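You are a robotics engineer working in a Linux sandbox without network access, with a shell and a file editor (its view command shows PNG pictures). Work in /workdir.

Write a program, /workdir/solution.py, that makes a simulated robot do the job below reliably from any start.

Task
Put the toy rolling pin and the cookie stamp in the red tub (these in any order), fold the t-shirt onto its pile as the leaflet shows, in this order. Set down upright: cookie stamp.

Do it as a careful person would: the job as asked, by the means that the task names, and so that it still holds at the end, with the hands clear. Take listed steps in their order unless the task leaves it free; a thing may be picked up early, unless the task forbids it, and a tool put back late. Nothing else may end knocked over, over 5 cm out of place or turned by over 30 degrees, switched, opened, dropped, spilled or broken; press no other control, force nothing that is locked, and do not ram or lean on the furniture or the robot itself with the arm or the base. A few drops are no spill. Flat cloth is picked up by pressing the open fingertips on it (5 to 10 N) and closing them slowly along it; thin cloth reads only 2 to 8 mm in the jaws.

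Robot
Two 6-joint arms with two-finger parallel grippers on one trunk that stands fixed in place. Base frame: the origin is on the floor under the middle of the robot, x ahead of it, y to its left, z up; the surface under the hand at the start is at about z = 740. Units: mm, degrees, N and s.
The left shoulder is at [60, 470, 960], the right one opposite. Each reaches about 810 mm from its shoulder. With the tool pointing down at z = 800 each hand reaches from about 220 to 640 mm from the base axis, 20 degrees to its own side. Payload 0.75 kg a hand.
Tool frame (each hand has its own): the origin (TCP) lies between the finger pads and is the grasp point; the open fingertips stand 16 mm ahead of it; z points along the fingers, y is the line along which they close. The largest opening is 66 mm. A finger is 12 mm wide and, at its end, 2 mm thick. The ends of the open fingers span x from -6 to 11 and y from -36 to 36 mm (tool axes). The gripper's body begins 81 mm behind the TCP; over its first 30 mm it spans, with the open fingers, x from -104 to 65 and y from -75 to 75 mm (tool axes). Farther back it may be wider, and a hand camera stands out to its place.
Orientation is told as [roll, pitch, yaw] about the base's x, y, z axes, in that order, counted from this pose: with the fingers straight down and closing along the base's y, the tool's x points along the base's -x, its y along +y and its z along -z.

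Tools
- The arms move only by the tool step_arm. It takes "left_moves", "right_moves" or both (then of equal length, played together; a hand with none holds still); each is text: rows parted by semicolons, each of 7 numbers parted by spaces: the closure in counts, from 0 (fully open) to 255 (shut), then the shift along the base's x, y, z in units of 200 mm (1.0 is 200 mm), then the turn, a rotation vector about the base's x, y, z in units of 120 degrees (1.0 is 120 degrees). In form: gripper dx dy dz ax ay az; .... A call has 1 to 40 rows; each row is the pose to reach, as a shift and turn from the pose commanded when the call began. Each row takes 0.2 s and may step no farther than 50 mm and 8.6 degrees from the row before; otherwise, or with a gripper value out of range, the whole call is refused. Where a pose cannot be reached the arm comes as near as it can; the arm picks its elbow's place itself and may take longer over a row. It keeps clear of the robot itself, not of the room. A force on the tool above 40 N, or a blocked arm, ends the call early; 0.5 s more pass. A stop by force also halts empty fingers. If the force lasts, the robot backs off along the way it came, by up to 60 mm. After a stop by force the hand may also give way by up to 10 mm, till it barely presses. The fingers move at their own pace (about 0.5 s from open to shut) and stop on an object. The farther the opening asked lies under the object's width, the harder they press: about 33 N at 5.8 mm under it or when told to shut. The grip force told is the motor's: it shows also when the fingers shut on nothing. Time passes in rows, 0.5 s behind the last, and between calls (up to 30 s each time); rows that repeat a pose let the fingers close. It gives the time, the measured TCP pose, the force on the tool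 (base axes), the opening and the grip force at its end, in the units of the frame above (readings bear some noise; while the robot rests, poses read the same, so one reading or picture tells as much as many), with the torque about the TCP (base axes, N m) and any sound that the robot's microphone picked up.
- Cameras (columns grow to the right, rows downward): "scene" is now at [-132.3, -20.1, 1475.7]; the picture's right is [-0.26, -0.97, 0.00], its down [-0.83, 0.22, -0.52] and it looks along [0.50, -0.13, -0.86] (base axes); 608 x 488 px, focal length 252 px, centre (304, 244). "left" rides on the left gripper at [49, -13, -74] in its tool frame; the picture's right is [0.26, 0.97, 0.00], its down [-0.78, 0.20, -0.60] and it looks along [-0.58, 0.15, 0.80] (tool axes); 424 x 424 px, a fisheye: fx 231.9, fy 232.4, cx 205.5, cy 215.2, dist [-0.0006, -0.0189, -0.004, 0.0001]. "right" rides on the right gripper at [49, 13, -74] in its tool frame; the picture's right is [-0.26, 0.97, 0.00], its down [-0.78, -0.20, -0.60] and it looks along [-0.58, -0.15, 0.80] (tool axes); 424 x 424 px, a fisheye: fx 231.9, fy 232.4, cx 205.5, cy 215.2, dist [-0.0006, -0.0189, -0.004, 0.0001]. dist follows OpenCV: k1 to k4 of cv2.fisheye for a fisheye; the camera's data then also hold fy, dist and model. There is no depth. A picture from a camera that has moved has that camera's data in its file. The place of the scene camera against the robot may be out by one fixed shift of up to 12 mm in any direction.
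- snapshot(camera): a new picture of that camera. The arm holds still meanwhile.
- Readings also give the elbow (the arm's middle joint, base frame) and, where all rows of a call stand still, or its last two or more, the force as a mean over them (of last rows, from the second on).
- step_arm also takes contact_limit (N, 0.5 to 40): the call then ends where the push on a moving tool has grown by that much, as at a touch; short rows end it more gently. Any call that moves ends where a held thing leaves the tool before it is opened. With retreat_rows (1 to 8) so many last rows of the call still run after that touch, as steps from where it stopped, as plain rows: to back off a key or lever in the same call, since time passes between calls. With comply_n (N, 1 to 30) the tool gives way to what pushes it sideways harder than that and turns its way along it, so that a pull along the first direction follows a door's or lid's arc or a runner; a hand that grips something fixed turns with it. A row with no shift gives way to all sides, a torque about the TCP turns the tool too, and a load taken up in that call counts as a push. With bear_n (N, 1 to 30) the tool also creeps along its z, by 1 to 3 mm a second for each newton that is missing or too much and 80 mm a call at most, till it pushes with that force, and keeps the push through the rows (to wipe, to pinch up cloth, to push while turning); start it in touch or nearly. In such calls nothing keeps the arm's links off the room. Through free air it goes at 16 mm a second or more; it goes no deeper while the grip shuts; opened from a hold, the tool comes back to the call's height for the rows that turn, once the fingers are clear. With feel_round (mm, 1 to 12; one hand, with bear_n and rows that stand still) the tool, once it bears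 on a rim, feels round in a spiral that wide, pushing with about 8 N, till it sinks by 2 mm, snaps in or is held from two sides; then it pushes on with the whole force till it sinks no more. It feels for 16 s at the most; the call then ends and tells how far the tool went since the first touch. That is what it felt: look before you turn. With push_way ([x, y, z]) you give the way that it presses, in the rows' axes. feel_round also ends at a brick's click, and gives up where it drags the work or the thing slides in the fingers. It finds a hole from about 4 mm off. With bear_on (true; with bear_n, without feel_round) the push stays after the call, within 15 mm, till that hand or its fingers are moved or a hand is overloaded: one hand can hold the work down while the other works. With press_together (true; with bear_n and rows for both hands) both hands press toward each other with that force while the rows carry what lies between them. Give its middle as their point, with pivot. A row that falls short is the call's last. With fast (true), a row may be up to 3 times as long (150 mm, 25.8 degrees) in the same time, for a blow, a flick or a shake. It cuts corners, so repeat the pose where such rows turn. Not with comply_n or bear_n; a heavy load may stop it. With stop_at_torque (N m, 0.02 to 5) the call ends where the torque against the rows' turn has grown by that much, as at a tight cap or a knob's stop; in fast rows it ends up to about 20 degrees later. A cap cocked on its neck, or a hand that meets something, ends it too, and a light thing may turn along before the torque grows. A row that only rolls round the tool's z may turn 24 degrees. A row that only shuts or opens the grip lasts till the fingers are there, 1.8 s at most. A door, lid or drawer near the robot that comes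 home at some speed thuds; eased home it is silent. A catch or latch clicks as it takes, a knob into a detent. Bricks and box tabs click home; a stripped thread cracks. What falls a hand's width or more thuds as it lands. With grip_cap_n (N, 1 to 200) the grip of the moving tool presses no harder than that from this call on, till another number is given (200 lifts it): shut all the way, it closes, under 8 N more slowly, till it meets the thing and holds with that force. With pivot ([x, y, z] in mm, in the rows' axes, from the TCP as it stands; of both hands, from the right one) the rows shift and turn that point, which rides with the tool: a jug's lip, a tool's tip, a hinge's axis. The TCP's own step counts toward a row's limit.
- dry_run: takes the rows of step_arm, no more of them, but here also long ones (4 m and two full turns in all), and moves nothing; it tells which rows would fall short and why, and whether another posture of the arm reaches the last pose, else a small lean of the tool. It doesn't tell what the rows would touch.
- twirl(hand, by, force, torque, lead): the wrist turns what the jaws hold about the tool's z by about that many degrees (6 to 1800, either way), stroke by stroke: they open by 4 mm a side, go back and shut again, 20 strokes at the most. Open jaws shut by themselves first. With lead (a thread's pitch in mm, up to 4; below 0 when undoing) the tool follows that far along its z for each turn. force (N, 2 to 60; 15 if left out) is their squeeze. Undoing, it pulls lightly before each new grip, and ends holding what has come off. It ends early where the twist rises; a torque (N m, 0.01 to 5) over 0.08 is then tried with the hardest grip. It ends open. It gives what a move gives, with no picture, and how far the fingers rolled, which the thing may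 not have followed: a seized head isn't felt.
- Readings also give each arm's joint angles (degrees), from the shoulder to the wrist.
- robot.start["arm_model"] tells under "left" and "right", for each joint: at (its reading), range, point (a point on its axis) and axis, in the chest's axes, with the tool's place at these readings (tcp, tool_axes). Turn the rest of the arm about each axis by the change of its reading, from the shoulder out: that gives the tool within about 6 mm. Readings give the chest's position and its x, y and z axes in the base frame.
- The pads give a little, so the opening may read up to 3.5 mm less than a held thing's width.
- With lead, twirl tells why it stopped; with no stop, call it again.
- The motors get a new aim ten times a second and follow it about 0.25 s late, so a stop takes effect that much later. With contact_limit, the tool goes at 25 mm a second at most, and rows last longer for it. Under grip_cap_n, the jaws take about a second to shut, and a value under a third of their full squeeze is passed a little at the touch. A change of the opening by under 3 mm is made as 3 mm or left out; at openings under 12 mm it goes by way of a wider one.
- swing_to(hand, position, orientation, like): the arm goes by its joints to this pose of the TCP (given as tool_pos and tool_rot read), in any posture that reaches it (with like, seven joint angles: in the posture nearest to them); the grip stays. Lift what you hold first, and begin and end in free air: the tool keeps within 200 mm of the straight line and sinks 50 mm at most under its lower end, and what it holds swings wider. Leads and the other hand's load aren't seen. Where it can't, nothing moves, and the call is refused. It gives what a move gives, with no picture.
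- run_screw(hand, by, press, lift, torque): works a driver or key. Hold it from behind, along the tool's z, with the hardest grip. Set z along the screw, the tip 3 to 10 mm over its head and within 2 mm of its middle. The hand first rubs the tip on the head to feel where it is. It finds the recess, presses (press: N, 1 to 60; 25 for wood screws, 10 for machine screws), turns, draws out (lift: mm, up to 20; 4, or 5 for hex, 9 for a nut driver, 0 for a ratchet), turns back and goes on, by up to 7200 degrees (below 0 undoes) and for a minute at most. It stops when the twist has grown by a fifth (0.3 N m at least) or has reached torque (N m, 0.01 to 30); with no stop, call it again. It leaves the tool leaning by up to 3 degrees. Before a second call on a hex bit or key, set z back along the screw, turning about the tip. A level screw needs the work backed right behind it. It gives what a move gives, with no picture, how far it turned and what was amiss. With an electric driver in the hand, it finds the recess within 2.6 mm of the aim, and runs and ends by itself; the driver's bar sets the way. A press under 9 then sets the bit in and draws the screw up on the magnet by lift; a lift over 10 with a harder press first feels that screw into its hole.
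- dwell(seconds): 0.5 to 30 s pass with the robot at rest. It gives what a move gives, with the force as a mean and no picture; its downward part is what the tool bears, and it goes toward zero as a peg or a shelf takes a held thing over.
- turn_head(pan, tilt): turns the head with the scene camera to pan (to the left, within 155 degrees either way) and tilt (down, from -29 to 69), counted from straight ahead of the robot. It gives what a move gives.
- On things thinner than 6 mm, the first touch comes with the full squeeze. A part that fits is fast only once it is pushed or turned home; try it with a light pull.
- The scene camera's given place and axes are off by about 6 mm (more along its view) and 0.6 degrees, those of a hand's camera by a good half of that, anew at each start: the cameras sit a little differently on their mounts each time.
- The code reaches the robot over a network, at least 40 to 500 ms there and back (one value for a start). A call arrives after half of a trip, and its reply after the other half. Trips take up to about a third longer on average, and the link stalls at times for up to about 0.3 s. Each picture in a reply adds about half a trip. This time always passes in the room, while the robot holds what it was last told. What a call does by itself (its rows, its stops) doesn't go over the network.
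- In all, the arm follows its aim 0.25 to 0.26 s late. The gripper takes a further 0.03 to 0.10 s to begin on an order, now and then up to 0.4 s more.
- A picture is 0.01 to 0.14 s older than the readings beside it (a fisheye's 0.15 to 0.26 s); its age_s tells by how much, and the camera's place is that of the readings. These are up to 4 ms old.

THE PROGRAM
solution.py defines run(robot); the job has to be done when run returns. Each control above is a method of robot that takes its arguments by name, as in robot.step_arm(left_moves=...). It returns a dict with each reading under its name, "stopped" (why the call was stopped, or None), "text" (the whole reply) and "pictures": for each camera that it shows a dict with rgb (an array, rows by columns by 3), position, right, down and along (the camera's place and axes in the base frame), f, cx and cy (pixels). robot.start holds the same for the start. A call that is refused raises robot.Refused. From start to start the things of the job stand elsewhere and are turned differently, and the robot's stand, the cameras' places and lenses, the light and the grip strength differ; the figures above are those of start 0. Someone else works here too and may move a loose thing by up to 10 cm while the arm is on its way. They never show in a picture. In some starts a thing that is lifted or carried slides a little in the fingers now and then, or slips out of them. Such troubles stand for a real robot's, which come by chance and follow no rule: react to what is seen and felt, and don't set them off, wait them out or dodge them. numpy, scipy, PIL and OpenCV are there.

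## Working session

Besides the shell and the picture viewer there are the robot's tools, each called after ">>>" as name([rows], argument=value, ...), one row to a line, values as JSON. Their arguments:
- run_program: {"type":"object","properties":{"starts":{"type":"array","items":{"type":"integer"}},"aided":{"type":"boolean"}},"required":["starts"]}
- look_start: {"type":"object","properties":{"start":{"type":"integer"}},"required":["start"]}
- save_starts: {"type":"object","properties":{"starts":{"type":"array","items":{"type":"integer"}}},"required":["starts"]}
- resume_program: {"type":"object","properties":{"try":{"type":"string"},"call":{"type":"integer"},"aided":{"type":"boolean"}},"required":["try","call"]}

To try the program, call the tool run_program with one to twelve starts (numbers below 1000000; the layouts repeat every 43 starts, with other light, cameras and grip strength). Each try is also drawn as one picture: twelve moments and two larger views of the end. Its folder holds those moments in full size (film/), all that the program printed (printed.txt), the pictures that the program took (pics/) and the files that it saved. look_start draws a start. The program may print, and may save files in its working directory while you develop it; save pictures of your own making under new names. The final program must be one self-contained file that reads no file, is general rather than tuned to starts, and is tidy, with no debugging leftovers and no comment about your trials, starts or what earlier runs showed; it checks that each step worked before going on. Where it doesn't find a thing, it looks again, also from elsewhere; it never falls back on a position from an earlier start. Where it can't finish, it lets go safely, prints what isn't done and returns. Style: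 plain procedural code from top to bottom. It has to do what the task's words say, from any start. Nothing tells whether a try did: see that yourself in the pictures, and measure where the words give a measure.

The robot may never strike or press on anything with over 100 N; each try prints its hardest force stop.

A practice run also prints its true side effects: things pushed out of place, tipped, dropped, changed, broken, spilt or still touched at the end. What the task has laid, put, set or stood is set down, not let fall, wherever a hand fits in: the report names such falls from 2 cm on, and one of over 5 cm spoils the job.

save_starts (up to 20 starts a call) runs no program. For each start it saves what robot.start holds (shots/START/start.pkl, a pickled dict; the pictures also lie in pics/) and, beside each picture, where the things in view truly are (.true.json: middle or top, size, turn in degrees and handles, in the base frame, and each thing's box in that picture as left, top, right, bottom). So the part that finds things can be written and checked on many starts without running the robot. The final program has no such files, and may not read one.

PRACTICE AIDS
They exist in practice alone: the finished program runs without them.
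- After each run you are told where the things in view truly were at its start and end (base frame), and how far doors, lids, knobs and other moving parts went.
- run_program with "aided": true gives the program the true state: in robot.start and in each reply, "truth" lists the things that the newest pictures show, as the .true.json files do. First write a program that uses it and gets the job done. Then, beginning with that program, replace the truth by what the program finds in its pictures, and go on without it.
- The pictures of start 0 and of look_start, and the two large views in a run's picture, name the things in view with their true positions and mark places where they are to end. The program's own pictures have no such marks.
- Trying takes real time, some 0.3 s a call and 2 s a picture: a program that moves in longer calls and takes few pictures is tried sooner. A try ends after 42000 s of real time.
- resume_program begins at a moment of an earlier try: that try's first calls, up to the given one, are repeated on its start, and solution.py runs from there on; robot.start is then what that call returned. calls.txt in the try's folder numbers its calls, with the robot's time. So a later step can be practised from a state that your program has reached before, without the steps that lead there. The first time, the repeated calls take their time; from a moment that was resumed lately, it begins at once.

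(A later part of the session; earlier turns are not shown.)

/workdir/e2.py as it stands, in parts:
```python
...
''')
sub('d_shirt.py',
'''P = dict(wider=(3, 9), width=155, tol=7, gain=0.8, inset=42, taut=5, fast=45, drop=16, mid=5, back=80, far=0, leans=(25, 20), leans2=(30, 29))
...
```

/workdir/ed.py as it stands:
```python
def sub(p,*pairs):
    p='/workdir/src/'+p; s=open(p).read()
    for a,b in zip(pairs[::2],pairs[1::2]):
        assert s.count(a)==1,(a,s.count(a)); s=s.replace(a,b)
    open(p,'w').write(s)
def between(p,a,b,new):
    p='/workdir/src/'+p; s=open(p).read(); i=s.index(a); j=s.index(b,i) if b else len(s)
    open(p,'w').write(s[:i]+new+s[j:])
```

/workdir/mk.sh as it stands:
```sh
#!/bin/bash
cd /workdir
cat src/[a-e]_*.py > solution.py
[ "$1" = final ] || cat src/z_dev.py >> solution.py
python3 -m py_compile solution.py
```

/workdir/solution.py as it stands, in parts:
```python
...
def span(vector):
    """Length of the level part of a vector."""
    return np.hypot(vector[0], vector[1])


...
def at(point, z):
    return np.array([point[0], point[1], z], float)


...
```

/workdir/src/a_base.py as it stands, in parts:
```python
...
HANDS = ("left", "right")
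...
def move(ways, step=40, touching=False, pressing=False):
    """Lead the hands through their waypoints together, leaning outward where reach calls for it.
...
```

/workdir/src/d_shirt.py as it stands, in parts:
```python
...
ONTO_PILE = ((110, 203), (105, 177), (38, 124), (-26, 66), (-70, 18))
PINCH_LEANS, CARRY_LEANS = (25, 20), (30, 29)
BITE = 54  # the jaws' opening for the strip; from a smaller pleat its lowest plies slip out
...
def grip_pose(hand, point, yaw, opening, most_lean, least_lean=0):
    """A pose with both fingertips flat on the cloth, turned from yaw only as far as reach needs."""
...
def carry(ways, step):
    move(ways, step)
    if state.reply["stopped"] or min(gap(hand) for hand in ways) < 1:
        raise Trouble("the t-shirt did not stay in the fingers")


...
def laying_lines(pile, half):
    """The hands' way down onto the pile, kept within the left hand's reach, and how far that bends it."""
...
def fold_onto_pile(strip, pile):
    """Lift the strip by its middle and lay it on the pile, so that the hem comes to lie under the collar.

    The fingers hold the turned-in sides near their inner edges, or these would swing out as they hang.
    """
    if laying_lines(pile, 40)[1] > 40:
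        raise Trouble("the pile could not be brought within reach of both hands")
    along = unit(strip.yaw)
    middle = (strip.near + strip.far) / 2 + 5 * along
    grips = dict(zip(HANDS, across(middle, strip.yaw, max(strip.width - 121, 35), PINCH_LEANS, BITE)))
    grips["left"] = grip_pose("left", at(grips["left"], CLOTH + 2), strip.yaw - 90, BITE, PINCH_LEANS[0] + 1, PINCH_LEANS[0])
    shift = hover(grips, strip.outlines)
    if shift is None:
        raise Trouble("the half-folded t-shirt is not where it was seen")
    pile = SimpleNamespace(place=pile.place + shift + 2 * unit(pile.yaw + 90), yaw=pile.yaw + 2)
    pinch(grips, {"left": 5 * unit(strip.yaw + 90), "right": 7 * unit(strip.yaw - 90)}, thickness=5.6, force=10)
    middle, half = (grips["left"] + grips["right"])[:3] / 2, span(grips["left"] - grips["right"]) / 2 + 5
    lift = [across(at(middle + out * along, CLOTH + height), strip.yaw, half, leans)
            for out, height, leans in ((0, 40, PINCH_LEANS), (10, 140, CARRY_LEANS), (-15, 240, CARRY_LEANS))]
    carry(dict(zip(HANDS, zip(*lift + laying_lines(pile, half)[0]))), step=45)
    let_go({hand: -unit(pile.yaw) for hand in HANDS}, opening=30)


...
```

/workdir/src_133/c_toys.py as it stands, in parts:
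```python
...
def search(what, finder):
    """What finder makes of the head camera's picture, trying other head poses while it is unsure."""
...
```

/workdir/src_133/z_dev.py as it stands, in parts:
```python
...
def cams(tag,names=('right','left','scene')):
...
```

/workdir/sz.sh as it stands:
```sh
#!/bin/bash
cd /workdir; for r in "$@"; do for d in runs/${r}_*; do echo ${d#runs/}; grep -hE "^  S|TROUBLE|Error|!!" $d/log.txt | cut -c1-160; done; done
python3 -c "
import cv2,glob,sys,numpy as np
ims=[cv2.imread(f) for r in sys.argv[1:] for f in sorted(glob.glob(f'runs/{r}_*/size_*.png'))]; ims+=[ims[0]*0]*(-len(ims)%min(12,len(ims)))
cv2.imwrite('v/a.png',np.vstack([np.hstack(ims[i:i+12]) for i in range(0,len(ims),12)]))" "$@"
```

View /workdir/v/a.png

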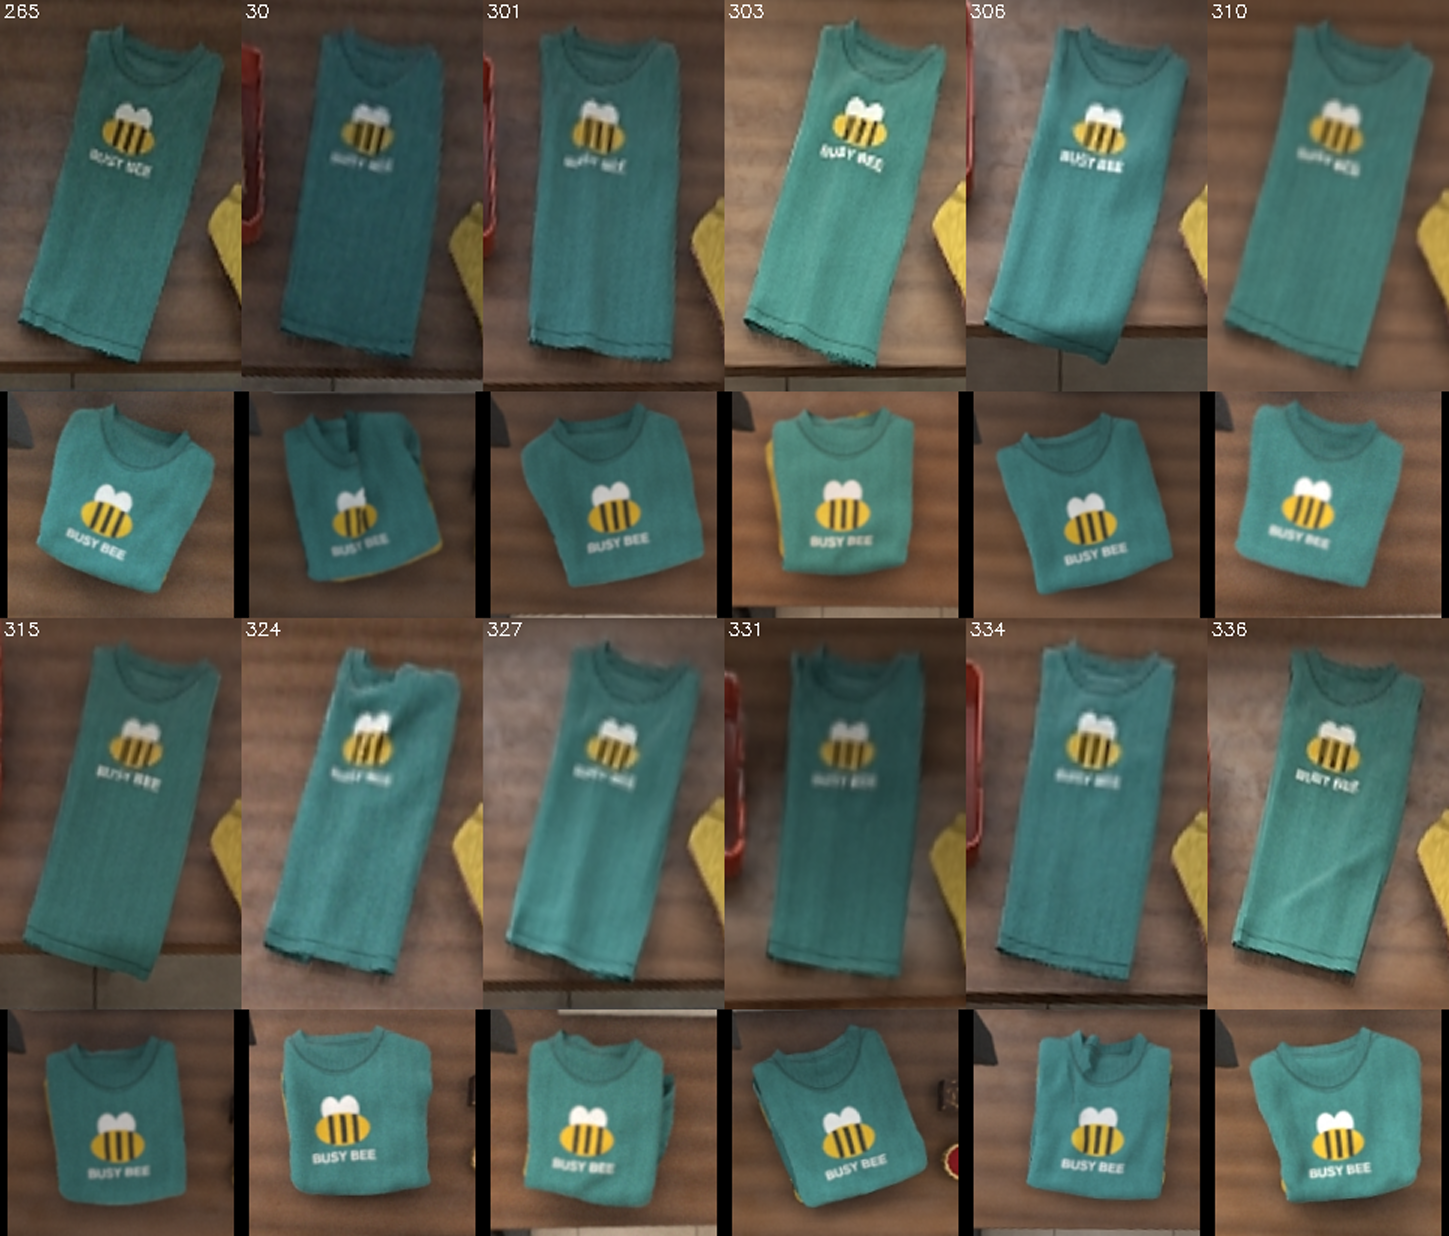

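```bash
cd /workdir && cat > t9.py <<'E'
import glob,re,sys,numpy as np
for d in sorted(glob.glob('runs/13[3-9]_*')):
    L=open(d+'/log.txt').read().split('\n')
    def last(key,h):
        for l in L[::-1]:
            m=re.search(key+' '+h+r' \[(.*?)\] e \[(.*?)\] F \[(.*?)\] w ([\d.]+)',l)
            if m: return [np.array(list(map(float,x.split(',')))) for x in m.groups()]
    try:
        pl,pr=last('pinch<fold_onto_pile','l'),last('pinch<fold_onto_pile','r'); cl,cr=last('carry<carry','l'),last('carry<carry','r')
        f=lambda a,b:np.linalg.norm((a[0][:2]+a[1][:2])-(b[0][:2]+b[1][:2]))
        s=[l for l in L if 'S 3' in l][0].split(); st=[l for l in L if 'N folded' in l][-1].split()
        print(d[5:],'strip',st[2:4],'cmd %.0f pinch %.0f carry %.0f'%(np.linalg.norm(pl[0][:2]-pr[0][:2]),f(pl,pr),f(cl,cr)),'w',cl[3],cr[3],'packet',s[5],'dw',int(s[5])-int(st[3]),'top',s[s.index('top')+1],pl[0][:2],'yaw',pl[0][3],pr[0][3])
    except Exception as e: print(d,e)
E
python3 t9.py; grep -A14 "hover<fold_onto_pile l" runs/135_start30/log.txt | cut -c1-170; grep "  E " runs/13[45]_start30/log.txt
```

```text
133_start302 strip ['-15', '154'] cmd 82 pinch 73 carry 91 w [7.] [6.6] packet 180 dw 26 top 821 [482. -11.] yaw -103.0 -105.0
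133_start304 strip ['-16', '159'] cmd 77 pinch 64 carry 83 w [6.5] [6.5] packet 183 dw 24 top 815 [476. -19.] yaw -103.0 -106.0
133_start305 strip ['-5', '163'] cmd 83 pinch 75 carry 85 w [6.6] [7.1] packet 181 dw 18 top 819 [484. -42.] yaw -89.0 -95.0
133_start307 strip ['-13', '155'] cmd 75 pinch 68 carry 84 w [6.2] [5.9] packet 167 dw 12 top 822 [464. -12.] yaw -103.0 -103.0
133_start309 strip ['-13', '156'] cmd 71 pinch 58 carry 72 w [6.8] [7.5] packet 169 dw 13 top 822 [467.  -8.] yaw -103.0 -103.0
133_start313 strip ['-12', '160'] cmd 79 pinch 67 carry 81 w [6.6] [7.6] packet 172 dw 12 top 817 [471. -10.] yaw -102.0 -102.0
133_start316 strip ['-14', '154'] cmd 77 pinch 67 carry 81 w [7.4] [6.2] packet 159 dw 5 top 823 [464. -12.] yaw -104.0 -104.0
133_start319 strip ['-13', '152'] cmd 70 pinch 61 carry 69 w [6.4] [6.7] packet 165 dw 13 top 825 [470.  -8.] yaw -103.0 -103.0
133_start322 strip ['-11', '158'] cmd 74 pinch 65 carry 78 w [5.8] [7.] packet 165 dw 7 top 821 [485. -40.] yaw -88.0 -101.0
133_start331 strip ['-7', '158'] cmd 74 pinch 54 carry 71 w [6.7] [6.6] packet 176 dw 18 top 813 [485. -39.] yaw -85.0 -97.0
133_start336 strip ['-14', '163'] cmd 83 pinch 69 carry 85 w [5.4] [5.8] packet 198 dw 35 top 816 [475. -11.] yaw -104.0 -104.0
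133_start340 strip ['-14', '150'] cmd 70 pinch 58 carry 71 w [7.5] [5.8] packet 160 dw 10 top 825 [473. -11.] yaw -104.0 -104.0
134_start265 strip ['-14', '160'] cmd 79 pinch 58 carry 82 w [7.3] [4.2] packet 200 dw 40 top 815 [471.  -6.] yaw -104.0 -104.0
134_start268 strip ['-14', '163'] cmd 82 pinch 70 carry 81 w [7.] [6.6] packet 169 dw 6 top 820 [470.  -8.] yaw -104.0 -104.0
134_start285 strip ['-14', '162'] cmd 82 pinch 71 carry 89 w [4.6] [7.] packet 184 dw 22 top 819 [477. -34.] yaw -99.0 -104.0
134_start30 strip ['-7', '170'] cmd 99 pinch 90 carry 104 w [6.9] [6.2] packet 196 dw 26 top 822 [477. -43.] yaw -85.0 -97.0
134_start305 strip ['-6', '160'] cmd 77 pinch 67 carry 81 w [5.6] [7.3] packet 164 dw 4 top 821 [473. -42.] yaw -94.0 -96.0
134_start316 strip ['-14', '164'] cmd 85 pinch 74 carry 92 w [7.3] [7.2] packet 174 dw 10 top 819 [470.  -9.] yaw -104.0 -104.0
134_start322 strip ['-10', '167'] cmd 92 pinch 85 carry 100 w [7.] [6.8] packet 185 dw 18 top 819 [487. -35.] yaw -90.0 -100.0
134_start331 strip ['-7', '173'] cmd 104 pinch 99 carry 109 w [6.5] [6.4] packet 212 dw 39 top 819 [490. -26.] yaw -92.0 -97.0
134_start336 strip ['-12', '163'] cmd 83 pinch 67 carry 87 w [6.8] [7.5] packet 194 dw 31 top 822 [470.  -8.] yaw -102.0 -102.0
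134_start340 strip ['-14', '159'] cmd 76 pinch 57 carry 74 w [7.2] [8.1] packet 180 dw 21 top 829 [480.  -8.] yaw -104.0 -104.0
134_start35 strip ['-15', '161'] cmd 81 pinch 68 carry 84 w [6.2] [6.5] packet 194 dw 33 top 818 [472. -16.] yaw -105.0 -105.0
134_start39 strip ['-13', '164'] cmd 85 pinch 71 carry 82 w [5.3] [6.2] packet 187 dw 23 top 814 [471.  -5.] yaw -103.0 -103.0
135_start265 strip ['-16', '156'] cmd 78 pinch 67 carry 81 w [5.9] [6.3] packet 189 dw 33 top 816 [468.  -3.] yaw -106.0 -106.0
135_start30 strip ['-7', '160'] cmd 77 pinch 63 carry 76 w [6.1] [5.4] packet 169 dw 9 top 834 [473. -51.] yaw -81.0 -97.0
135_start301 strip ['-3', '168'] cmd 101 pinch 91 carry 110 w [5.8] [6.8] packet 200 dw 32 top 818 [473. -34.] yaw -93.0 -93.0
135_start303 strip ['-15', '156'] cmd 70 pinch 61 carry 76 w [5.7] [6.3] packet 167 dw 11 top 820 [463. -14.] yaw -105.0 -105.0
135_start306 strip ['-14', '165'] cmd 88 pinch 71 carry 84 w [7.] [6.8] packet 178 dw 13 top 819 [468.  -4.] yaw -104.0 -104.0
135_start310 strip ['-14', '167'] cmd 92 pinch 84 carry 97 w [6.4] [7.] packet 186 dw 19 top 820 [472. -15.] yaw -104.0 -104.0
135_start315 strip ['-13', '156'] cmd 70 pinch 62 carry 76 w [5.4] [5.8] packet 161 dw 5 top 818 [466. -24.] yaw -103.0 -103.0
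135_start324 strip ['-15', '157'] cmd 73 pinch 64 carry 77 w [6.8] [7.1] packet 182 dw 25 top 824 [467.   6.] yaw -105.0 -105.0
135_start327 strip ['-13', '158'] cmd 73 pinch 63 carry 81 w [6.8] [6.5] packet 176 dw 18 top 816 [459. -13.] yaw -103.0 -103.0
135_start331 strip ['-5', '160'] cmd 78 pinch 71 carry 84 w [5.8] [7.4] packet 165 dw 5 top 814 [485. -35.] yaw -90.0 -95.0
135_start334 strip ['-9', '162'] cmd 81 pinch 67 carry 82 w [6.8] [7.2] packet 163 dw 1 top 828 [475. -30.] yaw -89.0 -99.0
135_start336 strip ['-12', '161'] cmd 80 pinch 64 carry 87 w [7.1] [6.5] packet 204 dw 43 top 822 [473.  -9.] yaw -102.0 -102.0
#111 251 [598] hover<fold_onto_pile l [472,-50,802,-81,4,-26] e [-2,6,-4] F [-6,8,1] w 54.6 q [47,59,0,44,17,56,-37] 
#111 251 [598] hover<fold_onto_pile r [462,-126,795,-97,3,20] e [-3,-5,-1] F [-4,-4,1] w 54.1 q [34,37,0,88,24,46,121] 
  M36 #112 hover<fold_onto_pile [469,-50,752] 0 d [-3,0] fit 0.91
  M37 #113 hover<fold_onto_pile [469,-128,752] 0 d [7,-2] fit 0.82
  ! near press<pinch 1 6 158 [2,2]
#114 255 [620] press<pinch l [473,-51,743,-81,4,-26] e [4,-4,4] F [-2,1,3] w 53.8 q [47,67,0,38,17,53,-38] 
#114 255 [620] press<pinch r [464,-127,742,-97,3,20] e [3,5,7] F [-6,-5,12] w 54.1 q [34,43,0,86,27,40,119] 
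  ! near pinch<fold_onto_pile 0 8 159 [2,2]
#115 258 [662] pinch<fold_onto_pile l [473,-51,736,-81,4,-26] e [7,-8,9] F [11,-11,7] w 6.6 q [47,68,0,36,18,52,-38] 
#115 258 [662] pinch<fold_onto_pile r [464,-127,747,-97,3,20] e [4,6,1] F [2,1,6] w 5.6 q [34,43,0,86,27,40,118] 
#116 263 [749] carry<carry l [284,-252,803,-69,17,-48] e [4,-4,5] F [3,-10,2] w 6.1 q [73,69,0,34,-5,25,12] 
#116 263 [749] carry<carry r [315,-333,803,-69,-10,27] e [3,7,2] F [0,6,3] w 5.4 q [8,14,0,131,42,50,52] 
#117 266 [788] let_go<fold_onto_pile l [253,-221,918,-69,17,-48] e [1,2,-5] F [4,-14,0] w 30.1 q [75,46,0,57,-9,25,16] 
#117 266 [788] let_go<fold_onto_pile r [311,-333,918,-69,-10,27] e [2,-4,0] F [1,0,-4] w 30.4 q [6,-4,0,126,34,69,66] 
#118 270 [791] park<size l [300,440,980,0,0,0] e [1,0,0] F [0,0,-4] w 30.1 q [7,-21,0,123,0,76,11] 
runs/134_start30/log.txt:  E [-0.01,-0.22,0.16,0.36,1.14,4.09,0.61,0.27,-0.04,-2.95,-0.49,-3.75,7.95,-5.35]
runs/135_start30/log.txt:  E [0.0,-0.24,0.17,0.36,1.1,4.11,0.6,0.27,-0.04,-2.94,-0.5,-3.73,7.95,-5.48]
```

```bash
cd /workdir && python3 - <<'E'
from ed import sub
sub('d_shirt.py','''    carry(dict(zip(HANDS, zip(*lift + laying_lines(pile, half)[0]))), step=45)
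''','''    left, right = map(np.array, zip(*lift + laying_lines(pile, half)[0]))
    left[:, 3] += grips["left"][3] - grips["right"][3]  # a twist between the two pinches would pleat the collar
    carry({"left": left, "right": right}, step=45)
''')
E
./mk.sh; for s in 135_start30 135_start334 134_start30; do grep -h "^  B" runs/$s/log.txt; done; cat mq.sh; sed -n 105,112p runs/135_start30/calls.txt | cut -c1-120
```

```text
  B 109 [0.0,-0.24,0.17,0.36,1.1,4.11,0.6,0.27,-0.04,-2.94,-0.5,-3.73,7.95,-5.48]
  B 111 [-0.08,-0.12,0.25,1.48,0.85,-1.0,-0.08,-0.14,-0.62,1.0,1.41,-3.69,-20.86,5.28]
  B 111 [-0.01,-0.22,0.16,0.36,1.14,4.09,0.61,0.27,-0.04,-2.95,-0.49,-3.75,7.95,-5.35]
# mq.sh 'settings' run... : queue again() jobs
cd /workdir; s="$1"; shift; i=0
for r in "$@"; do i=$((i+1)); l=$(grep '^  B' runs/$r/log.txt | head -1); echo "$s; again($(echo $l | cut -d' ' -f3))" > q/j$(printf %02d $i); echo -n "$r:$(echo $l | cut -d' ' -f2) "; done
105 236.4 s step_arm
106 238.0 s step_arm
107 242.3 s step_arm
108 245.9 s step_arm
109 246.3 s snapshot
110 246.9 s snapshot
111 250.8 s step_arm
112 251.2 s snapshot
```

```bash
cd /workdir && bash mq.sh 'pass' 135_start30 135_start334 134_start30; ls q
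```

```text
135_start30:109 135_start334:111 134_start30:111 j01
j02
j03
```

>>> resume_program(try="135_start30", call=109, aided=true)

```text
start 30: the program ran to its end; ended at 280 s after 18 calls; force stops 0; side effects: kid pile was pushed out of place; picture: runs/136_start30/film.png
truly, at the start (base frame, mm): toy rolling pin middle [324.0, 22.0, 756.0], turned -90.0 degrees; kid tub top [505.0, 110.0, 744.0], turned -90.0 degrees; cookie stamp middle [452.0, -21.0, 771.0], turned -122.0 degrees; teal t-shirt middle [505.0, -239.0, 742.0], its own corners (two of the hem, then the upper outer ends) [[287.0, -107.0, 742.0], [314.0, -407.0, 743.0], [626.0, -460.0, 743.0], [586.0, -1.0, 743.0]], the middle of its top edge [684.0, -224.0, 742.0], 100% lying open; red tub middle [505.0, 110.0, 762.0], turned -90.0 degrees
truly, at the end (base frame, mm): toy rolling pin middle [502.0, 89.0, 760.0], turned 3.0 degrees; kid tub top [506.0, 105.0, 744.0], turned -90.0 degrees; cookie stamp middle [442.0, 121.0, 775.0], turned -111.0 degrees; teal t-shirt middle [363.0, -274.0, 796.0], its own corners (two of the hem, then the upper outer ends) [[428.0, -234.0, 785.0], [457.0, -334.0, 793.0], [424.0, -270.0, 787.0], [415.0, -299.0, 805.0]], the middle of its top edge [441.0, -245.0, 789.0], 26% lying open; hexagon cake middle [345.0, 510.0, 758.0], turned -90.0 degrees; hexagon cake middle [345.0, 600.0, 758.0], turned -90.0 degrees; jam tart middle [365.0, -815.0, 750.0], turned -90.0 degrees; low wooden block middle [450.0, 620.0, 753.0], turned -90.0 degrees; chocolate brownie middle [455.0, -815.0, 751.0], turned -95.0 degrees; honey bun middle [365.0, -900.0, 752.0], turned -90.0 degrees; folded yellow t-shirt middle [364.0, -278.0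, 770.0], turned -72.0 degrees; cake square middle [455.0, -900.0, 752.0], turned -86.0 degrees; folded pink t-shirt middle [369.0, -280.0, 750.0], turned -74.0 degrees; t-shirt leaflet middle [681.0, -720.0, 873.0], turned -89.0 degrees
truly, parts that move: white pastry box inner wall turns from 90 (shut) to 0 (open) degrees: 0 at the start, 0 to 0 on the way, 0 at the end; white pastry box wall top turns from 90 (shut) to 0 (open) degrees: -0 at the start, -0 to -0 on the way, -0 at the end; white pastry box front wall turns from 90 (shut) to 0 (open) degrees: -0 at the start, -0 to -0 on the way, -0 at the end
```

>>> resume_program(try="135_start334", call=111, aided=true)

```text
start 334: the program ran to its end; ended at 239 s after 18 calls; force stops 0; side effects: kid pile was pushed out of place; picture: runs/137_start334/film.png
truly, at the start (base frame, mm): toy rolling pin middle [333.0, 130.0, 756.0], turned 115.0 degrees; kid tub top [505.0, 110.0, 744.0], turned -90.0 degrees; cookie stamp middle [372.0, -54.0, 771.0], turned -76.0 degrees; teal t-shirt middle [505.0, -239.0, 742.0], its own corners (two of the hem, then the upper outer ends) [[287.0, -107.0, 742.0], [314.0, -407.0, 743.0], [626.0, -460.0, 743.0], [586.0, -1.0, 743.0]], the middle of its top edge [684.0, -224.0, 742.0], 100% lying open; red tub middle [505.0, 110.0, 762.0], turned -90.0 degrees
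truly, at the end (base frame, mm): toy rolling pin middle [508.0, 95.0, 760.0], turned -178.0 degrees; kid tub top [505.0, 110.0, 744.0], turned -90.0 degrees; cookie stamp middle [443.0, 126.0, 775.0], turned -58.0 degrees; teal t-shirt middle [372.0, -268.0, 796.0], its own corners (two of the hem, then the upper outer ends) [[434.0, -212.0, 792.0], [454.0, -264.0, 787.0], [408.0, -257.0, 791.0], [441.0, -295.0, 801.0]], the middle of its top edge [467.0, -236.0, 782.0], 27% lying open; hexagon cake middle [345.0, 510.0, 758.0], turned -90.0 degrees; hexagon cake middle [345.0, 600.0, 758.0], turned -90.0 degrees; jam tart middle [365.0, -815.0, 750.0], turned -90.0 degrees; chocolate brownie middle [455.0, -815.0, 751.0], turned -95.0 degrees; low wooden block middle [450.0, 620.0, 753.0], turned -90.0 degrees; honey bun middle [365.0, -900.0, 752.0], turned -90.0 degrees; cake square middle [455.0, -900.0, 752.0], turned -86.0 degrees; t-shirt leaflet middle [660.0, -725.0, 873.0], turned -89.0 degrees; folded yellow t-shirt middle [378.0, -274.0, 770.0], turned -72.0 degrees; folded pink t-shirt middle [385.0, -273.0, 750.0], turned -73.0 degrees
truly, parts that move: white pastry box inner wall turns from 90 (shut) to 0 (open) degrees: 0 at the start, 0 to 0 on the way, 0 at the end; white pastry box wall top turns from 90 (shut) to 0 (open) degrees: -0 at the start, -0 to -0 on the way, -0 at the end
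```

>>> resume_program(try="134_start30", call=111, aided=true)

```text
start 30: the program ran to its end; ended at 289 s after 21 calls; force stops 0; side effects: kid pile was pushed out of place; picture: runs/138_start30/film.png
truly, at the start (base frame, mm): toy rolling pin middle [324.0, 22.0, 756.0], turned -90.0 degrees; kid tub top [505.0, 110.0, 744.0], turned -90.0 degrees; cookie stamp middle [452.0, -21.0, 771.0], turned -122.0 degrees; teal t-shirt middle [505.0, -239.0, 742.0], its own corners (two of the hem, then the upper outer ends) [[287.0, -107.0, 742.0], [314.0, -407.0, 743.0], [626.0, -460.0, 743.0], [586.0, -1.0, 743.0]], the middle of its top edge [684.0, -224.0, 742.0], 100% lying open; red tub middle [505.0, 110.0, 762.0], turned -90.0 degrees
truly, at the end (base frame, mm): toy rolling pin middle [503.0, 93.0, 760.0], turned 4.0 degrees; kid tub top [506.0, 103.0, 744.0], turned -89.0 degrees; cookie stamp middle [436.0, 120.0, 775.0], turned -111.0 degrees; teal t-shirt middle [357.0, -283.0, 795.0], its own corners (two of the hem, then the upper outer ends) [[441.0, -230.0, 788.0], [426.0, -326.0, 790.0], [405.0, -292.0, 791.0], [414.0, -302.0, 799.0]], the middle of its top edge [451.0, -250.0, 785.0], 30% lying open; hexagon cake middle [345.0, 510.0, 758.0], turned -90.0 degrees; hexagon cake middle [345.0, 600.0, 758.0], turned -90.0 degrees; jam tart middle [365.0, -815.0, 750.0], turned -90.0 degrees; low wooden block middle [450.0, 620.0, 753.0], turned -90.0 degrees; chocolate brownie middle [455.0, -815.0, 751.0], turned -95.0 degrees; honey bun middle [365.0, -900.0, 752.0], turned -90.0 degrees; folded yellow t-shirt middle [365.0, -290.0, 770.0], turned -74.0 degrees; cake square middle [455.0, -900.0, 752.0],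 turned -86.0 degrees; folded pink t-shirt middle [369.0, -292.0, 750.0], turned -76.0 degrees; t-shirt leaflet middle [681.0, -720.0, 873.0], turned -89.0 degrees
truly, parts that move: white pastry box inner wall turns from 90 (shut) to 0 (open) degrees: 0 at the start, 0 to 0 on the way, 0 at the end; white pastry box wall top turns from 90 (shut) to 0 (open) degrees: -0 at the start, -0 to -0 on the way, -0 at the end; white pastry box front wall turns from 90 (shut) to 0 (open) degrees: -0 at the start, -0 to -0 on the way, -0 at the end
```

```bash
cd /workdir; ls q; ./sz.sh 136 137 138; python3 -c "
import cv2,numpy as np
a=np.hstack([cv2.imread(f'runs/{s}/size_3.png') for s in ('135_start30','135_start334','134_start30')]); b=cv2.imread('v/a.png')
cv2.imwrite('v/a.png',cv2.resize(np.vstack([a,b]),None,fx=1.8,fy=1.8,interpolation=cv2.INTER_CUBIC))"
```

```text
136_start30
  S 3 13 rect 204 172 -10 u [-93,101] v [-94,100] top 824 neck [83,8] cor [[-73,98],[-79,-64],[67,-92],[84,71]]
137_start334
  S 3 13 rect 199 174 1 u [-102,97] v [-76,98] top 816 neck [96,9] cor [[-89,82],[-87,-72],[91,-75],[88,92]]
138_start30
  S 3 16 rect 195 197 -3 u [-105,95] v [-98,105] top 817 neck [94,15] cor [[-78,102],[-92,-70],[65,-96],[89,97]]
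```

View /workdir/v/a.png

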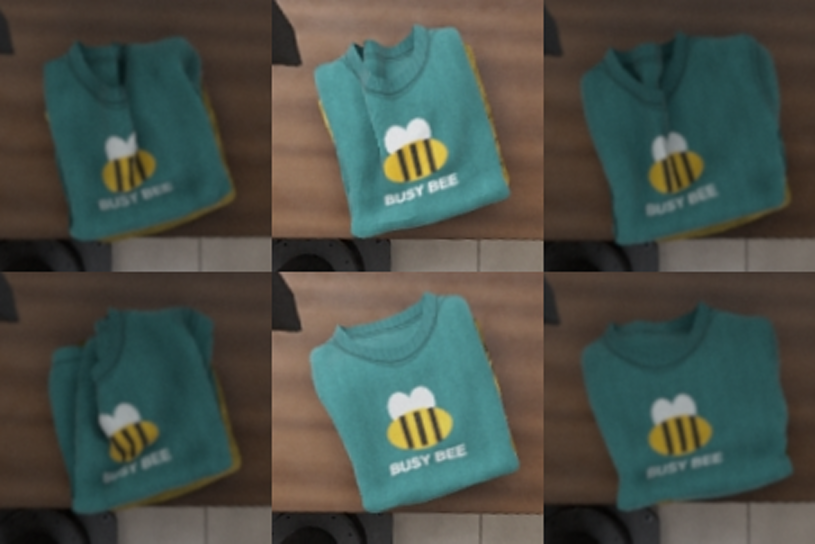

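```bash
cd /workdir && cut -c1-170 runs/136_start30/log.txt | sed -n 6,40p; ls runs/136_start30/film runs/136_start30/pics
```

```text
#2 250 [652] park<search l [300,440,980,0,0,0] e [-1,1,-1] F [0,-1,3] w 25.6 q [7,-21,0,124,0,76,12] 
#2 250 [652] park<search r [300,-620,980,0,0,0] e [1,0,0] F [-4,4,-2] w 65.9 q [-32,-13,0,117,3,76,-28] 
  M1 #3 search<find_pile [369,-284,768] 21 d [-11,-24] fit 0.69
  N folded -7 160 382
  ! near hover<fold_onto_pile 13 14 159 [2,2]
#5 255 [657] hover<fold_onto_pile l [473,-50,802,-81,4,-26] e [-6,1,-7] F [-10,11,1] w 54.6 q [47,60,0,42,17,57,-36] 
#5 255 [657] hover<fold_onto_pile r [463,-126,795,-97,3,20] e [-5,-2,3] F [1,0,2] w 53.0 q [34,36,0,87,24,46,122] 
  M2 #6 hover<fold_onto_pile [469,-49,752] 0 d [-3,1] fit 0.91
  M3 #7 hover<fold_onto_pile [470,-128,752] 0 d [7,-2] fit 0.81
  ! near press<pinch 1 6 159 [2,2]
#8 259 [673] press<pinch l [474,-50,743,-81,4,-26] e [4,-2,6] F [-10,11,2] w 54.6 q [47,68,0,36,17,54,-38] 
#8 259 [673] press<pinch r [464,-127,742,-97,3,20] e [0,3,7] F [-8,-6,15] w 53.1 q [34,43,0,86,27,41,119] 
  ! near pinch<fold_onto_pile 0 8 159 [2,2]
#9 261 [725] pinch<fold_onto_pile l [474,-50,735,-81,4,-26] e [9,-6,11] F [-4,3,5] w 5.8 q [47,69,0,35,18,53,-38] 
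#9 261 [725] pinch<fold_onto_pile r [464,-127,748,-97,3,20] e [3,5,0] F [3,3,6] w 7.5 q [34,43,0,86,26,41,119] 
#10 266 [823] carry<carry l [284,-252,803,-53,17,-48] e [6,-4,6] F [2,-8,1] w 5.8 q [73,69,0,33,-3,26,25] 
#10 266 [823] carry<carry r [315,-334,803,-69,-10,27] e [1,3,0] F [0,5,5] w 6.9 q [7,14,0,132,42,50,52] 
#11 269 [868] let_go<fold_onto_pile l [253,-221,918,-53,17,-48] e [2,2,-2] F [4,-14,-2] w 29.8 q [75,46,0,57,-8,25,32] 
#11 269 [868] let_go<fold_onto_pile r [311,-333,918,-69,-10,27] e [2,-2,-2] F [1,0,-4] w 29.9 q [7,-4,0,126,33,69,67] 
#12 273 [870] park<size l [300,440,980,0,0,0] e [2,1,4] F [-1,0,-5] w 29.8 q [7,-21,0,122,1,77,10] 
#12 273 [870] park<size r [300,-620,980,0,0,0] e [1,1,-3] F [-5,3,-1] w 29.9 q [-32,-13,0,117,3,76,-27] 
#14 277 [873] size<again r [386,-266,1065,15,-6,-2] e [-2,-6,10] F [4,2,3] w 65.9 q [30,8,0,75,4,103,20] 
  S 3 13 rect 204 172 -10 u [-93,101] v [-94,100] top 824 neck [83,8] cor [[-73,98],[-79,-64],[67,-92],[84,71]]
#16 280 [876] park<size r [300,-620,980,0,0,0] e [1,10,-10] F [1,-2,3] w 65.9 q [-31,-13,0,119,3,75,-26] 
runs/136_start30/film:
00_0s.png
01_24s.png
02_45s.png
03_63s.png
04_85s.png
05_108s.png
06_130s.png
07_163s.png
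08_198s.png
09_236s.png
10_251s.png
11_280s.png

runs/136_start30/pics:
137_scene.json
137_scene.png
138_left.json
138_left.png
139_right.json
139_right.png
142_scene.json
142_scene.png
143_scene.json
143_scene.png
145_left.json
145_left.png
146_right.json
146_right.png
153_scene.json
153_scene.png
155_right.json
155_right.png
```

View /workdir/runs/136_start30/film.png

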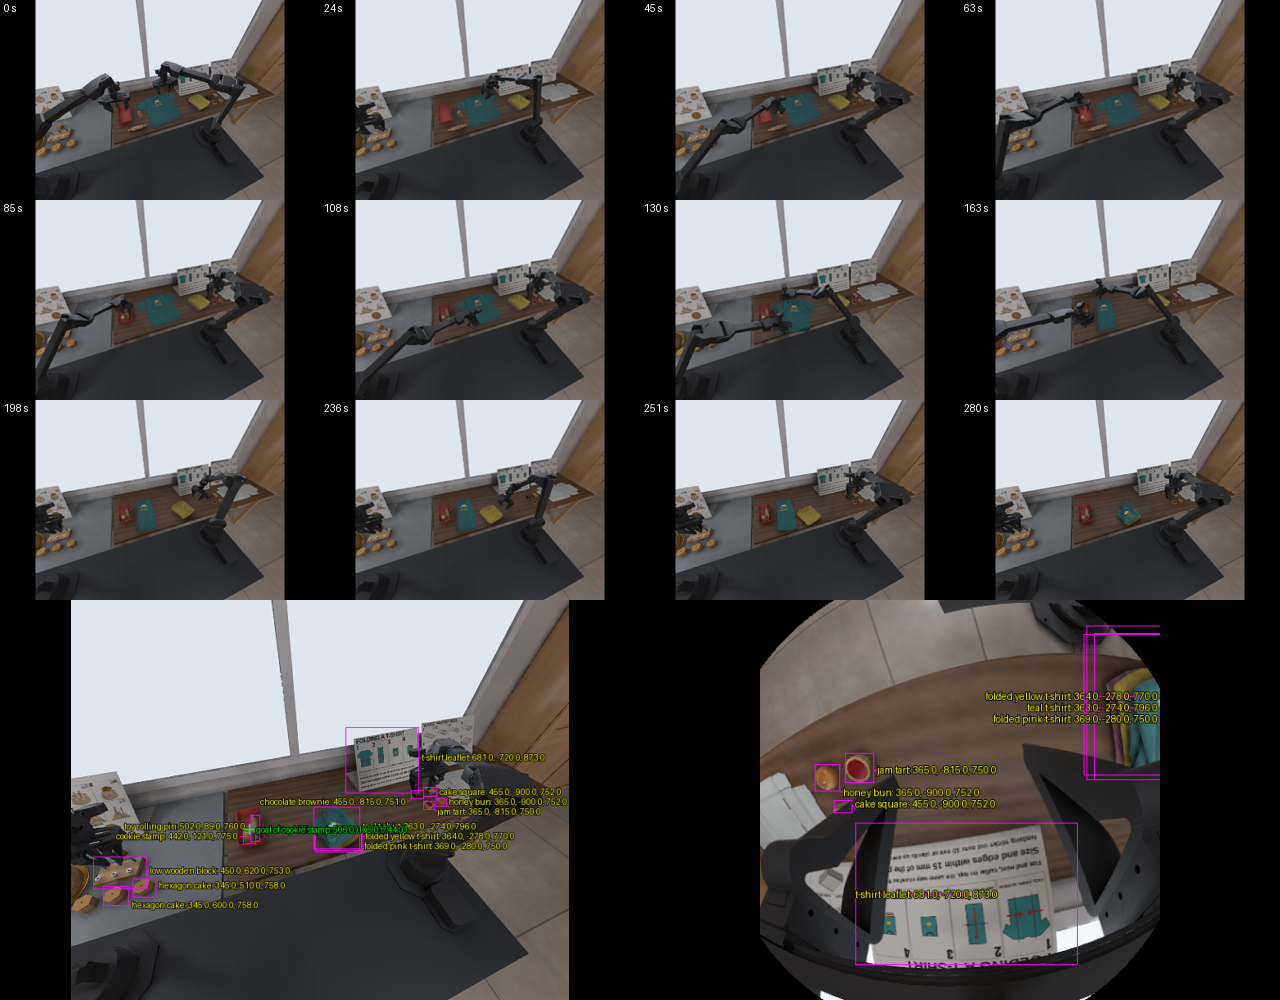

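```bash
cd /workdir && python3 - <<'E'
from ed import sub
sub('d_shirt.py','BITE, PINCH_LEANS[0] + 1, PINCH_LEANS[0])','BITE, MOST_LEAN, PINCH_LEANS[0])','PINCH_LEANS, CARRY_LEANS = (25, 20), (30, 29)','PINCH_LEANS, CARRY_LEANS, MOST_LEAN = (25, 20), (30, 29), 34')
E
./mk.sh; python3 -c "
import solution as S
for p,y in ((474,-50),-97),((485,-39),-97),((485,-40),-101),((475,-30),-99),((487,-35),-100),((477,-34),-104):
    print(p,[ (lambda g:(round(g[3]-y),round(S.span(g[4:6]))))(S.grip_pose('left',S.at(p,744),y,54,m,25)) for m in (26,30,34,38)])
"; bash mq.sh 'pass' 135_start30 135_start334 134_start30
```

```text
(474, -50) [(16, 26), (9, 30), (5, 34), (2, 37)]
(485, -39) [(16, 26), (9, 30), (5, 34), (2, 38)]
(485, -40) [(20, 26), (13, 30), (10, 33), (8, 36)]
(475, -30) [(7, 25), (2, 29), (0, 32), (0, 32)]
(487, -35) [(18, 26), (13, 29), (8, 33), (5, 37)]
(477, -34) [(13, 26), (11, 28), (8, 31), (5, 35)]
135_start30:109 135_start334:111 134_start30:111 
```

>>> resume_program(try="135_start30", call=109, aided=true)

```text
start 30: the program ran to its end; ended at 281 s after 18 calls; force stops 0; side effects: kid pile was pushed out of place; picture: runs/139_start30/film.png
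truly, at the start (base frame, mm): toy rolling pin middle [324.0, 22.0, 756.0], turned -90.0 degrees; kid tub top [505.0, 110.0, 744.0], turned -90.0 degrees; cookie stamp middle [452.0, -21.0, 771.0], turned -122.0 degrees; teal t-shirt middle [505.0, -239.0, 742.0], its own corners (two of the hem, then the upper outer ends) [[287.0, -107.0, 742.0], [314.0, -407.0, 743.0], [626.0, -460.0, 743.0], [586.0, -1.0, 743.0]], the middle of its top edge [684.0, -224.0, 742.0], 100% lying open; red tub middle [505.0, 110.0, 762.0], turned -90.0 degrees
truly, at the end (base frame, mm): toy rolling pin middle [502.0, 89.0, 760.0], turned 3.0 degrees; kid tub top [506.0, 105.0, 744.0], turned -90.0 degrees; cookie stamp middle [442.0, 121.0, 775.0], turned -111.0 degrees; teal t-shirt middle [364.0, -273.0, 797.0], its own corners (two of the hem, then the upper outer ends) [[452.0, -234.0, 790.0], [458.0, -326.0, 793.0], [420.0, -268.0, 787.0], [399.0, -311.0, 814.0]], the middle of its top edge [435.0, -259.0, 785.0], 25% lying open; hexagon cake middle [345.0, 510.0, 758.0], turned -90.0 degrees; hexagon cake middle [345.0, 600.0, 758.0], turned -90.0 degrees; jam tart middle [365.0, -815.0, 750.0], turned -90.0 degrees; low wooden block middle [450.0, 620.0, 753.0], turned -90.0 degrees; chocolate brownie middle [455.0, -815.0, 751.0], turned -95.0 degrees; honey bun middle [365.0, -900.0, 752.0], turned -90.0 degrees; folded yellow t-shirt middle [364.0, -278.0, 770.0], turned -72.0 degrees; cake square middle [455.0, -900.0, 752.0], turned -86.0 degrees; folded pink t-shirt middle [369.0, -280.0, 750.0], turned -74.0 degrees; t-shirt leaflet middle [681.0, -720.0, 873.0], turned -89.0 degrees
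```

>>> resume_program(try="135_start334", call=111, aided=true)

```text
start 334: the program ran to its end; ended at 239 s after 18 calls; force stops 0; side effects: kid pile was pushed out of place; picture: runs/140_start334/film.png
truly, at the start (base frame, mm): toy rolling pin middle [333.0, 130.0, 756.0], turned 115.0 degrees; kid tub top [505.0, 110.0, 744.0], turned -90.0 degrees; cookie stamp middle [372.0, -54.0, 771.0], turned -76.0 degrees; teal t-shirt middle [505.0, -239.0, 742.0], its own corners (two of the hem, then the upper outer ends) [[287.0, -107.0, 742.0], [314.0, -407.0, 743.0], [626.0, -460.0, 743.0], [586.0, -1.0, 743.0]], the middle of its top edge [684.0, -224.0, 742.0], 100% lying open; red tub middle [505.0, 110.0, 762.0], turned -90.0 degrees
truly, at the end (base frame, mm): toy rolling pin middle [508.0, 95.0, 760.0], turned -178.0 degrees; kid tub top [505.0, 110.0, 744.0], turned -90.0 degrees; cookie stamp middle [443.0, 126.0, 775.0], turned -58.0 degrees; teal t-shirt middle [374.0, -270.0, 794.0], its own corners (two of the hem, then the upper outer ends) [[442.0, -214.0, 792.0], [455.0, -271.0, 790.0], [405.0, -267.0, 792.0], [444.0, -284.0, 799.0]], the middle of its top edge [469.0, -238.0, 782.0], 28% lying open; hexagon cake middle [345.0, 510.0, 758.0], turned -90.0 degrees; hexagon cake middle [345.0, 600.0, 758.0], turned -90.0 degrees; jam tart middle [365.0, -815.0, 750.0], turned -90.0 degrees; chocolate brownie middle [455.0, -815.0, 751.0], turned -95.0 degrees; low wooden block middle [450.0, 620.0, 753.0], turned -90.0 degrees; honey bun middle [365.0, -900.0, 752.0], turned -90.0 degrees; cake square middle [455.0, -900.0, 752.0], turned -86.0 degrees; t-shirt leaflet middle [660.0, -725.0, 873.0],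 turned -89.0 degrees; folded yellow t-shirt middle [378.0, -274.0, 770.0], turned -72.0 degrees; folded pink t-shirt middle [385.0, -273.0, 750.0], turned -73.0 degrees
```

>>> resume_program(try="134_start30", call=111, aided=true)

```text
start 30: the program ran to its end; ended at 289 s after 21 calls; force stops 0; side effects: kid pile was pushed out of place; picture: runs/141_start30/film.png
truly, at the start (base frame, mm): toy rolling pin middle [324.0, 22.0, 756.0], turned -90.0 degrees; kid tub top [505.0, 110.0, 744.0], turned -90.0 degrees; cookie stamp middle [452.0, -21.0, 771.0], turned -122.0 degrees; teal t-shirt middle [505.0, -239.0, 742.0], its own corners (two of the hem, then the upper outer ends) [[287.0, -107.0, 742.0], [314.0, -407.0, 743.0], [626.0, -460.0, 743.0], [586.0, -1.0, 743.0]], the middle of its top edge [684.0, -224.0, 742.0], 100% lying open; red tub middle [505.0, 110.0, 762.0], turned -90.0 degrees
truly, at the end (base frame, mm): toy rolling pin middle [503.0, 93.0, 760.0], turned 4.0 degrees; kid tub top [506.0, 103.0, 744.0], turned -89.0 degrees; cookie stamp middle [436.0, 120.0, 775.0], turned -111.0 degrees; teal t-shirt middle [360.0, -285.0, 794.0], its own corners (two of the hem, then the upper outer ends) [[435.0, -243.0, 783.0], [449.0, -309.0, 795.0], [412.0, -287.0, 789.0], [422.0, -301.0, 799.0]], the middle of its top edge [452.0, -244.0, 788.0], 30% lying open; hexagon cake middle [345.0, 510.0, 758.0], turned -90.0 degrees; hexagon cake middle [345.0, 600.0, 758.0], turned -90.0 degrees; jam tart middle [365.0, -815.0, 750.0], turned -90.0 degrees; birthday candle middle [474.0, 620.0, 775.0], turned -90.0 degrees; low wooden block middle [450.0, 620.0, 753.0], turned -90.0 degrees; chocolate brownie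 middle [455.0, -815.0, 751.0], turned -95.0 degrees; honey bun middle [365.0, -900.0, 752.0], turned -90.0 degrees; folded yellow t-shirt middle [365.0, -290.0, 770.0], turned -74.0 degrees; folded pink t-shirt middle [369.0, -292.0, 750.0], turned -76.0 degrees; cake square middle [455.0, -900.0, 752.0], turned -86.0 degrees; t-shirt leaflet middle [681.0, -720.0, 873.0], turned -89.0 degrees
```

```bash
cd /workdir; ./sz.sh 139 140 141; grep -hE "^#.*(pinch<fold|carry<)" runs/139*/log.txt runs/14[01]*/log.txt | cut -c1-130; python3 -c "
import cv2,numpy as np
b=cv2.imread('v/a.png')
cv2.imwrite('v/a.png',cv2.resize(b,None,fx=1.8,fy=1.8,interpolation=cv2.INTER_CUBIC))"
```

```text
139_start30
  S 3 13 rect 198 172 -10 u [-91,101] v [-94,101] top 839 neck [73,-4] cor [[-74,98],[-79,-70],[61,-90],[98,67]]
140_start334
  S 3 13 rect 200 179 0 u [-102,98] v [-79,100] top 812 neck [98,6] cor [[-90,76],[-86,-78],[95,-74],[89,91]]
141_start30
  S 3 16 rect 200 199 1 u [-101,99] v [-97,103] top 818 neck [96,20] cor [[-88,91],[-86,-83],[73,-86],[86,105]]
#9 262 [69] pinch<fold_onto_pile l [473,-50,735,-93,-2,-33] e [8,-5,12] F [-10,8,5] w 7.0 q [44,68,0,39,31,52,-60] 
#9 262 [69] pinch<fold_onto_pile r [464,-126,748,-97,3,20] e [2,4,1] F [-3,-1,6] w 7.0 q [34,43,0,85,26,41,120] 
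#10 267 [151] carry<carry l [284,-252,803,-65,17,-48] e [6,-1,7] F [2,-7,1] w 6.7 q [73,68,0,35,-3,25,15] 
#10 267 [151] carry<carry r [314,-333,803,-69,-10,27] e [2,4,1] F [1,5,4] w 6.6 q [8,14,0,132,42,50,52] 
#9 222 [46] pinch<fold_onto_pile l [473,-28,739,-97,-4,-32] e [6,-8,10] F [-5,4,6] w 7.6 q [42,66,0,43,33,54,-71] 
#9 222 [46] pinch<fold_onto_pile r [460,-109,741,-99,3,20] e [4,6,5] F [2,0,8] w 7.6 q [37,45,0,83,21,39,124] 
#10 227 [117] carry<carry l [291,-248,803,-68,16,-47] e [5,-2,6] F [2,-5,4] w 7.2 q [72,69,0,33,-1,27,4] 
#10 227 [117] carry<carry r [321,-335,803,-70,-10,27] e [3,6,2] F [1,1,3] w 7.2 q [9,14,0,131,37,48,54] 
#9 264 [51] pinch<fold_onto_pile l [476,-43,736,-94,-2,-33] e [5,-7,10] F [9,-9,6] w 5.4 q [43,68,0,39,32,53,-62] 
#9 264 [51] pinch<fold_onto_pile r [465,-140,743,-96,2,20] e [3,5,5] F [-1,-2,8] w 5.4 q [33,43,0,87,27,41,117] 
#10 266 [89] pinch<fold_onto_pile l [477,-38,768,-94,-2,-33] e [3,0,4] F [12,-10,-4] w 58.2 q [42,63,0,44,31,55,-62] 
#10 266 [89] pinch<fold_onto_pile r [464,-147,767,-96,2,20] e [0,3,0] F [7,4,-4] w 58.2 q [32,39,0,89,26,43,117] 
#12 270 [161] pinch<fold_onto_pile l [477,-38,737,-94,-2,-33] e [6,-4,9] F [-4,3,8] w 6.7 q [42,66,0,43,33,51,-64] 
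#12 270 [161] pinch<fold_onto_pile r [464,-147,741,-96,2,20] e [5,1,7] F [-2,-2,10] w 6.6 q [31,42,0,89,28,40,115] 
#13 275 [293] carry<carry l [281,-253,803,-68,16,-48] e [1,-1,1] F [1,-1,2] w 6.6 q [73,68,0,37,-3,23,11] 
#13 275 [293] carry<carry r [321,-366,803,-70,-10,27] e [-1,-1,2] F [1,2,3] w 6.2 q [1,13,0,132,38,52,49] 
```

View /workdir/v/a.png

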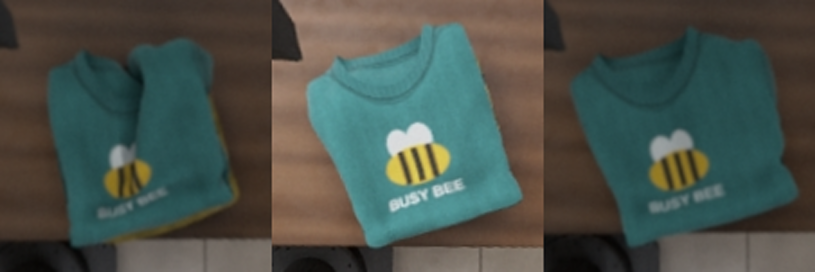

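```bash
cd /workdir && cat >> src/z_dev.py <<'E'
def stepwise():
    global carry
    def carry(ways,step):
        n=len(ways['left'])
        for i in range(n):
            move({h:[w[i]] for h,w in ways.items()},step)
            if i in(0,1,2,3,5,6): cams(str(i))
        cv2.imwrite('all.png',np.hstack([cv2.imread(f'cam_{i}.png') for i in(0,1,2,3,5,6)]))
E
./mk.sh; bash mq.sh 'stepwise()' 135_start30
```

```text
135_start30:109 
```

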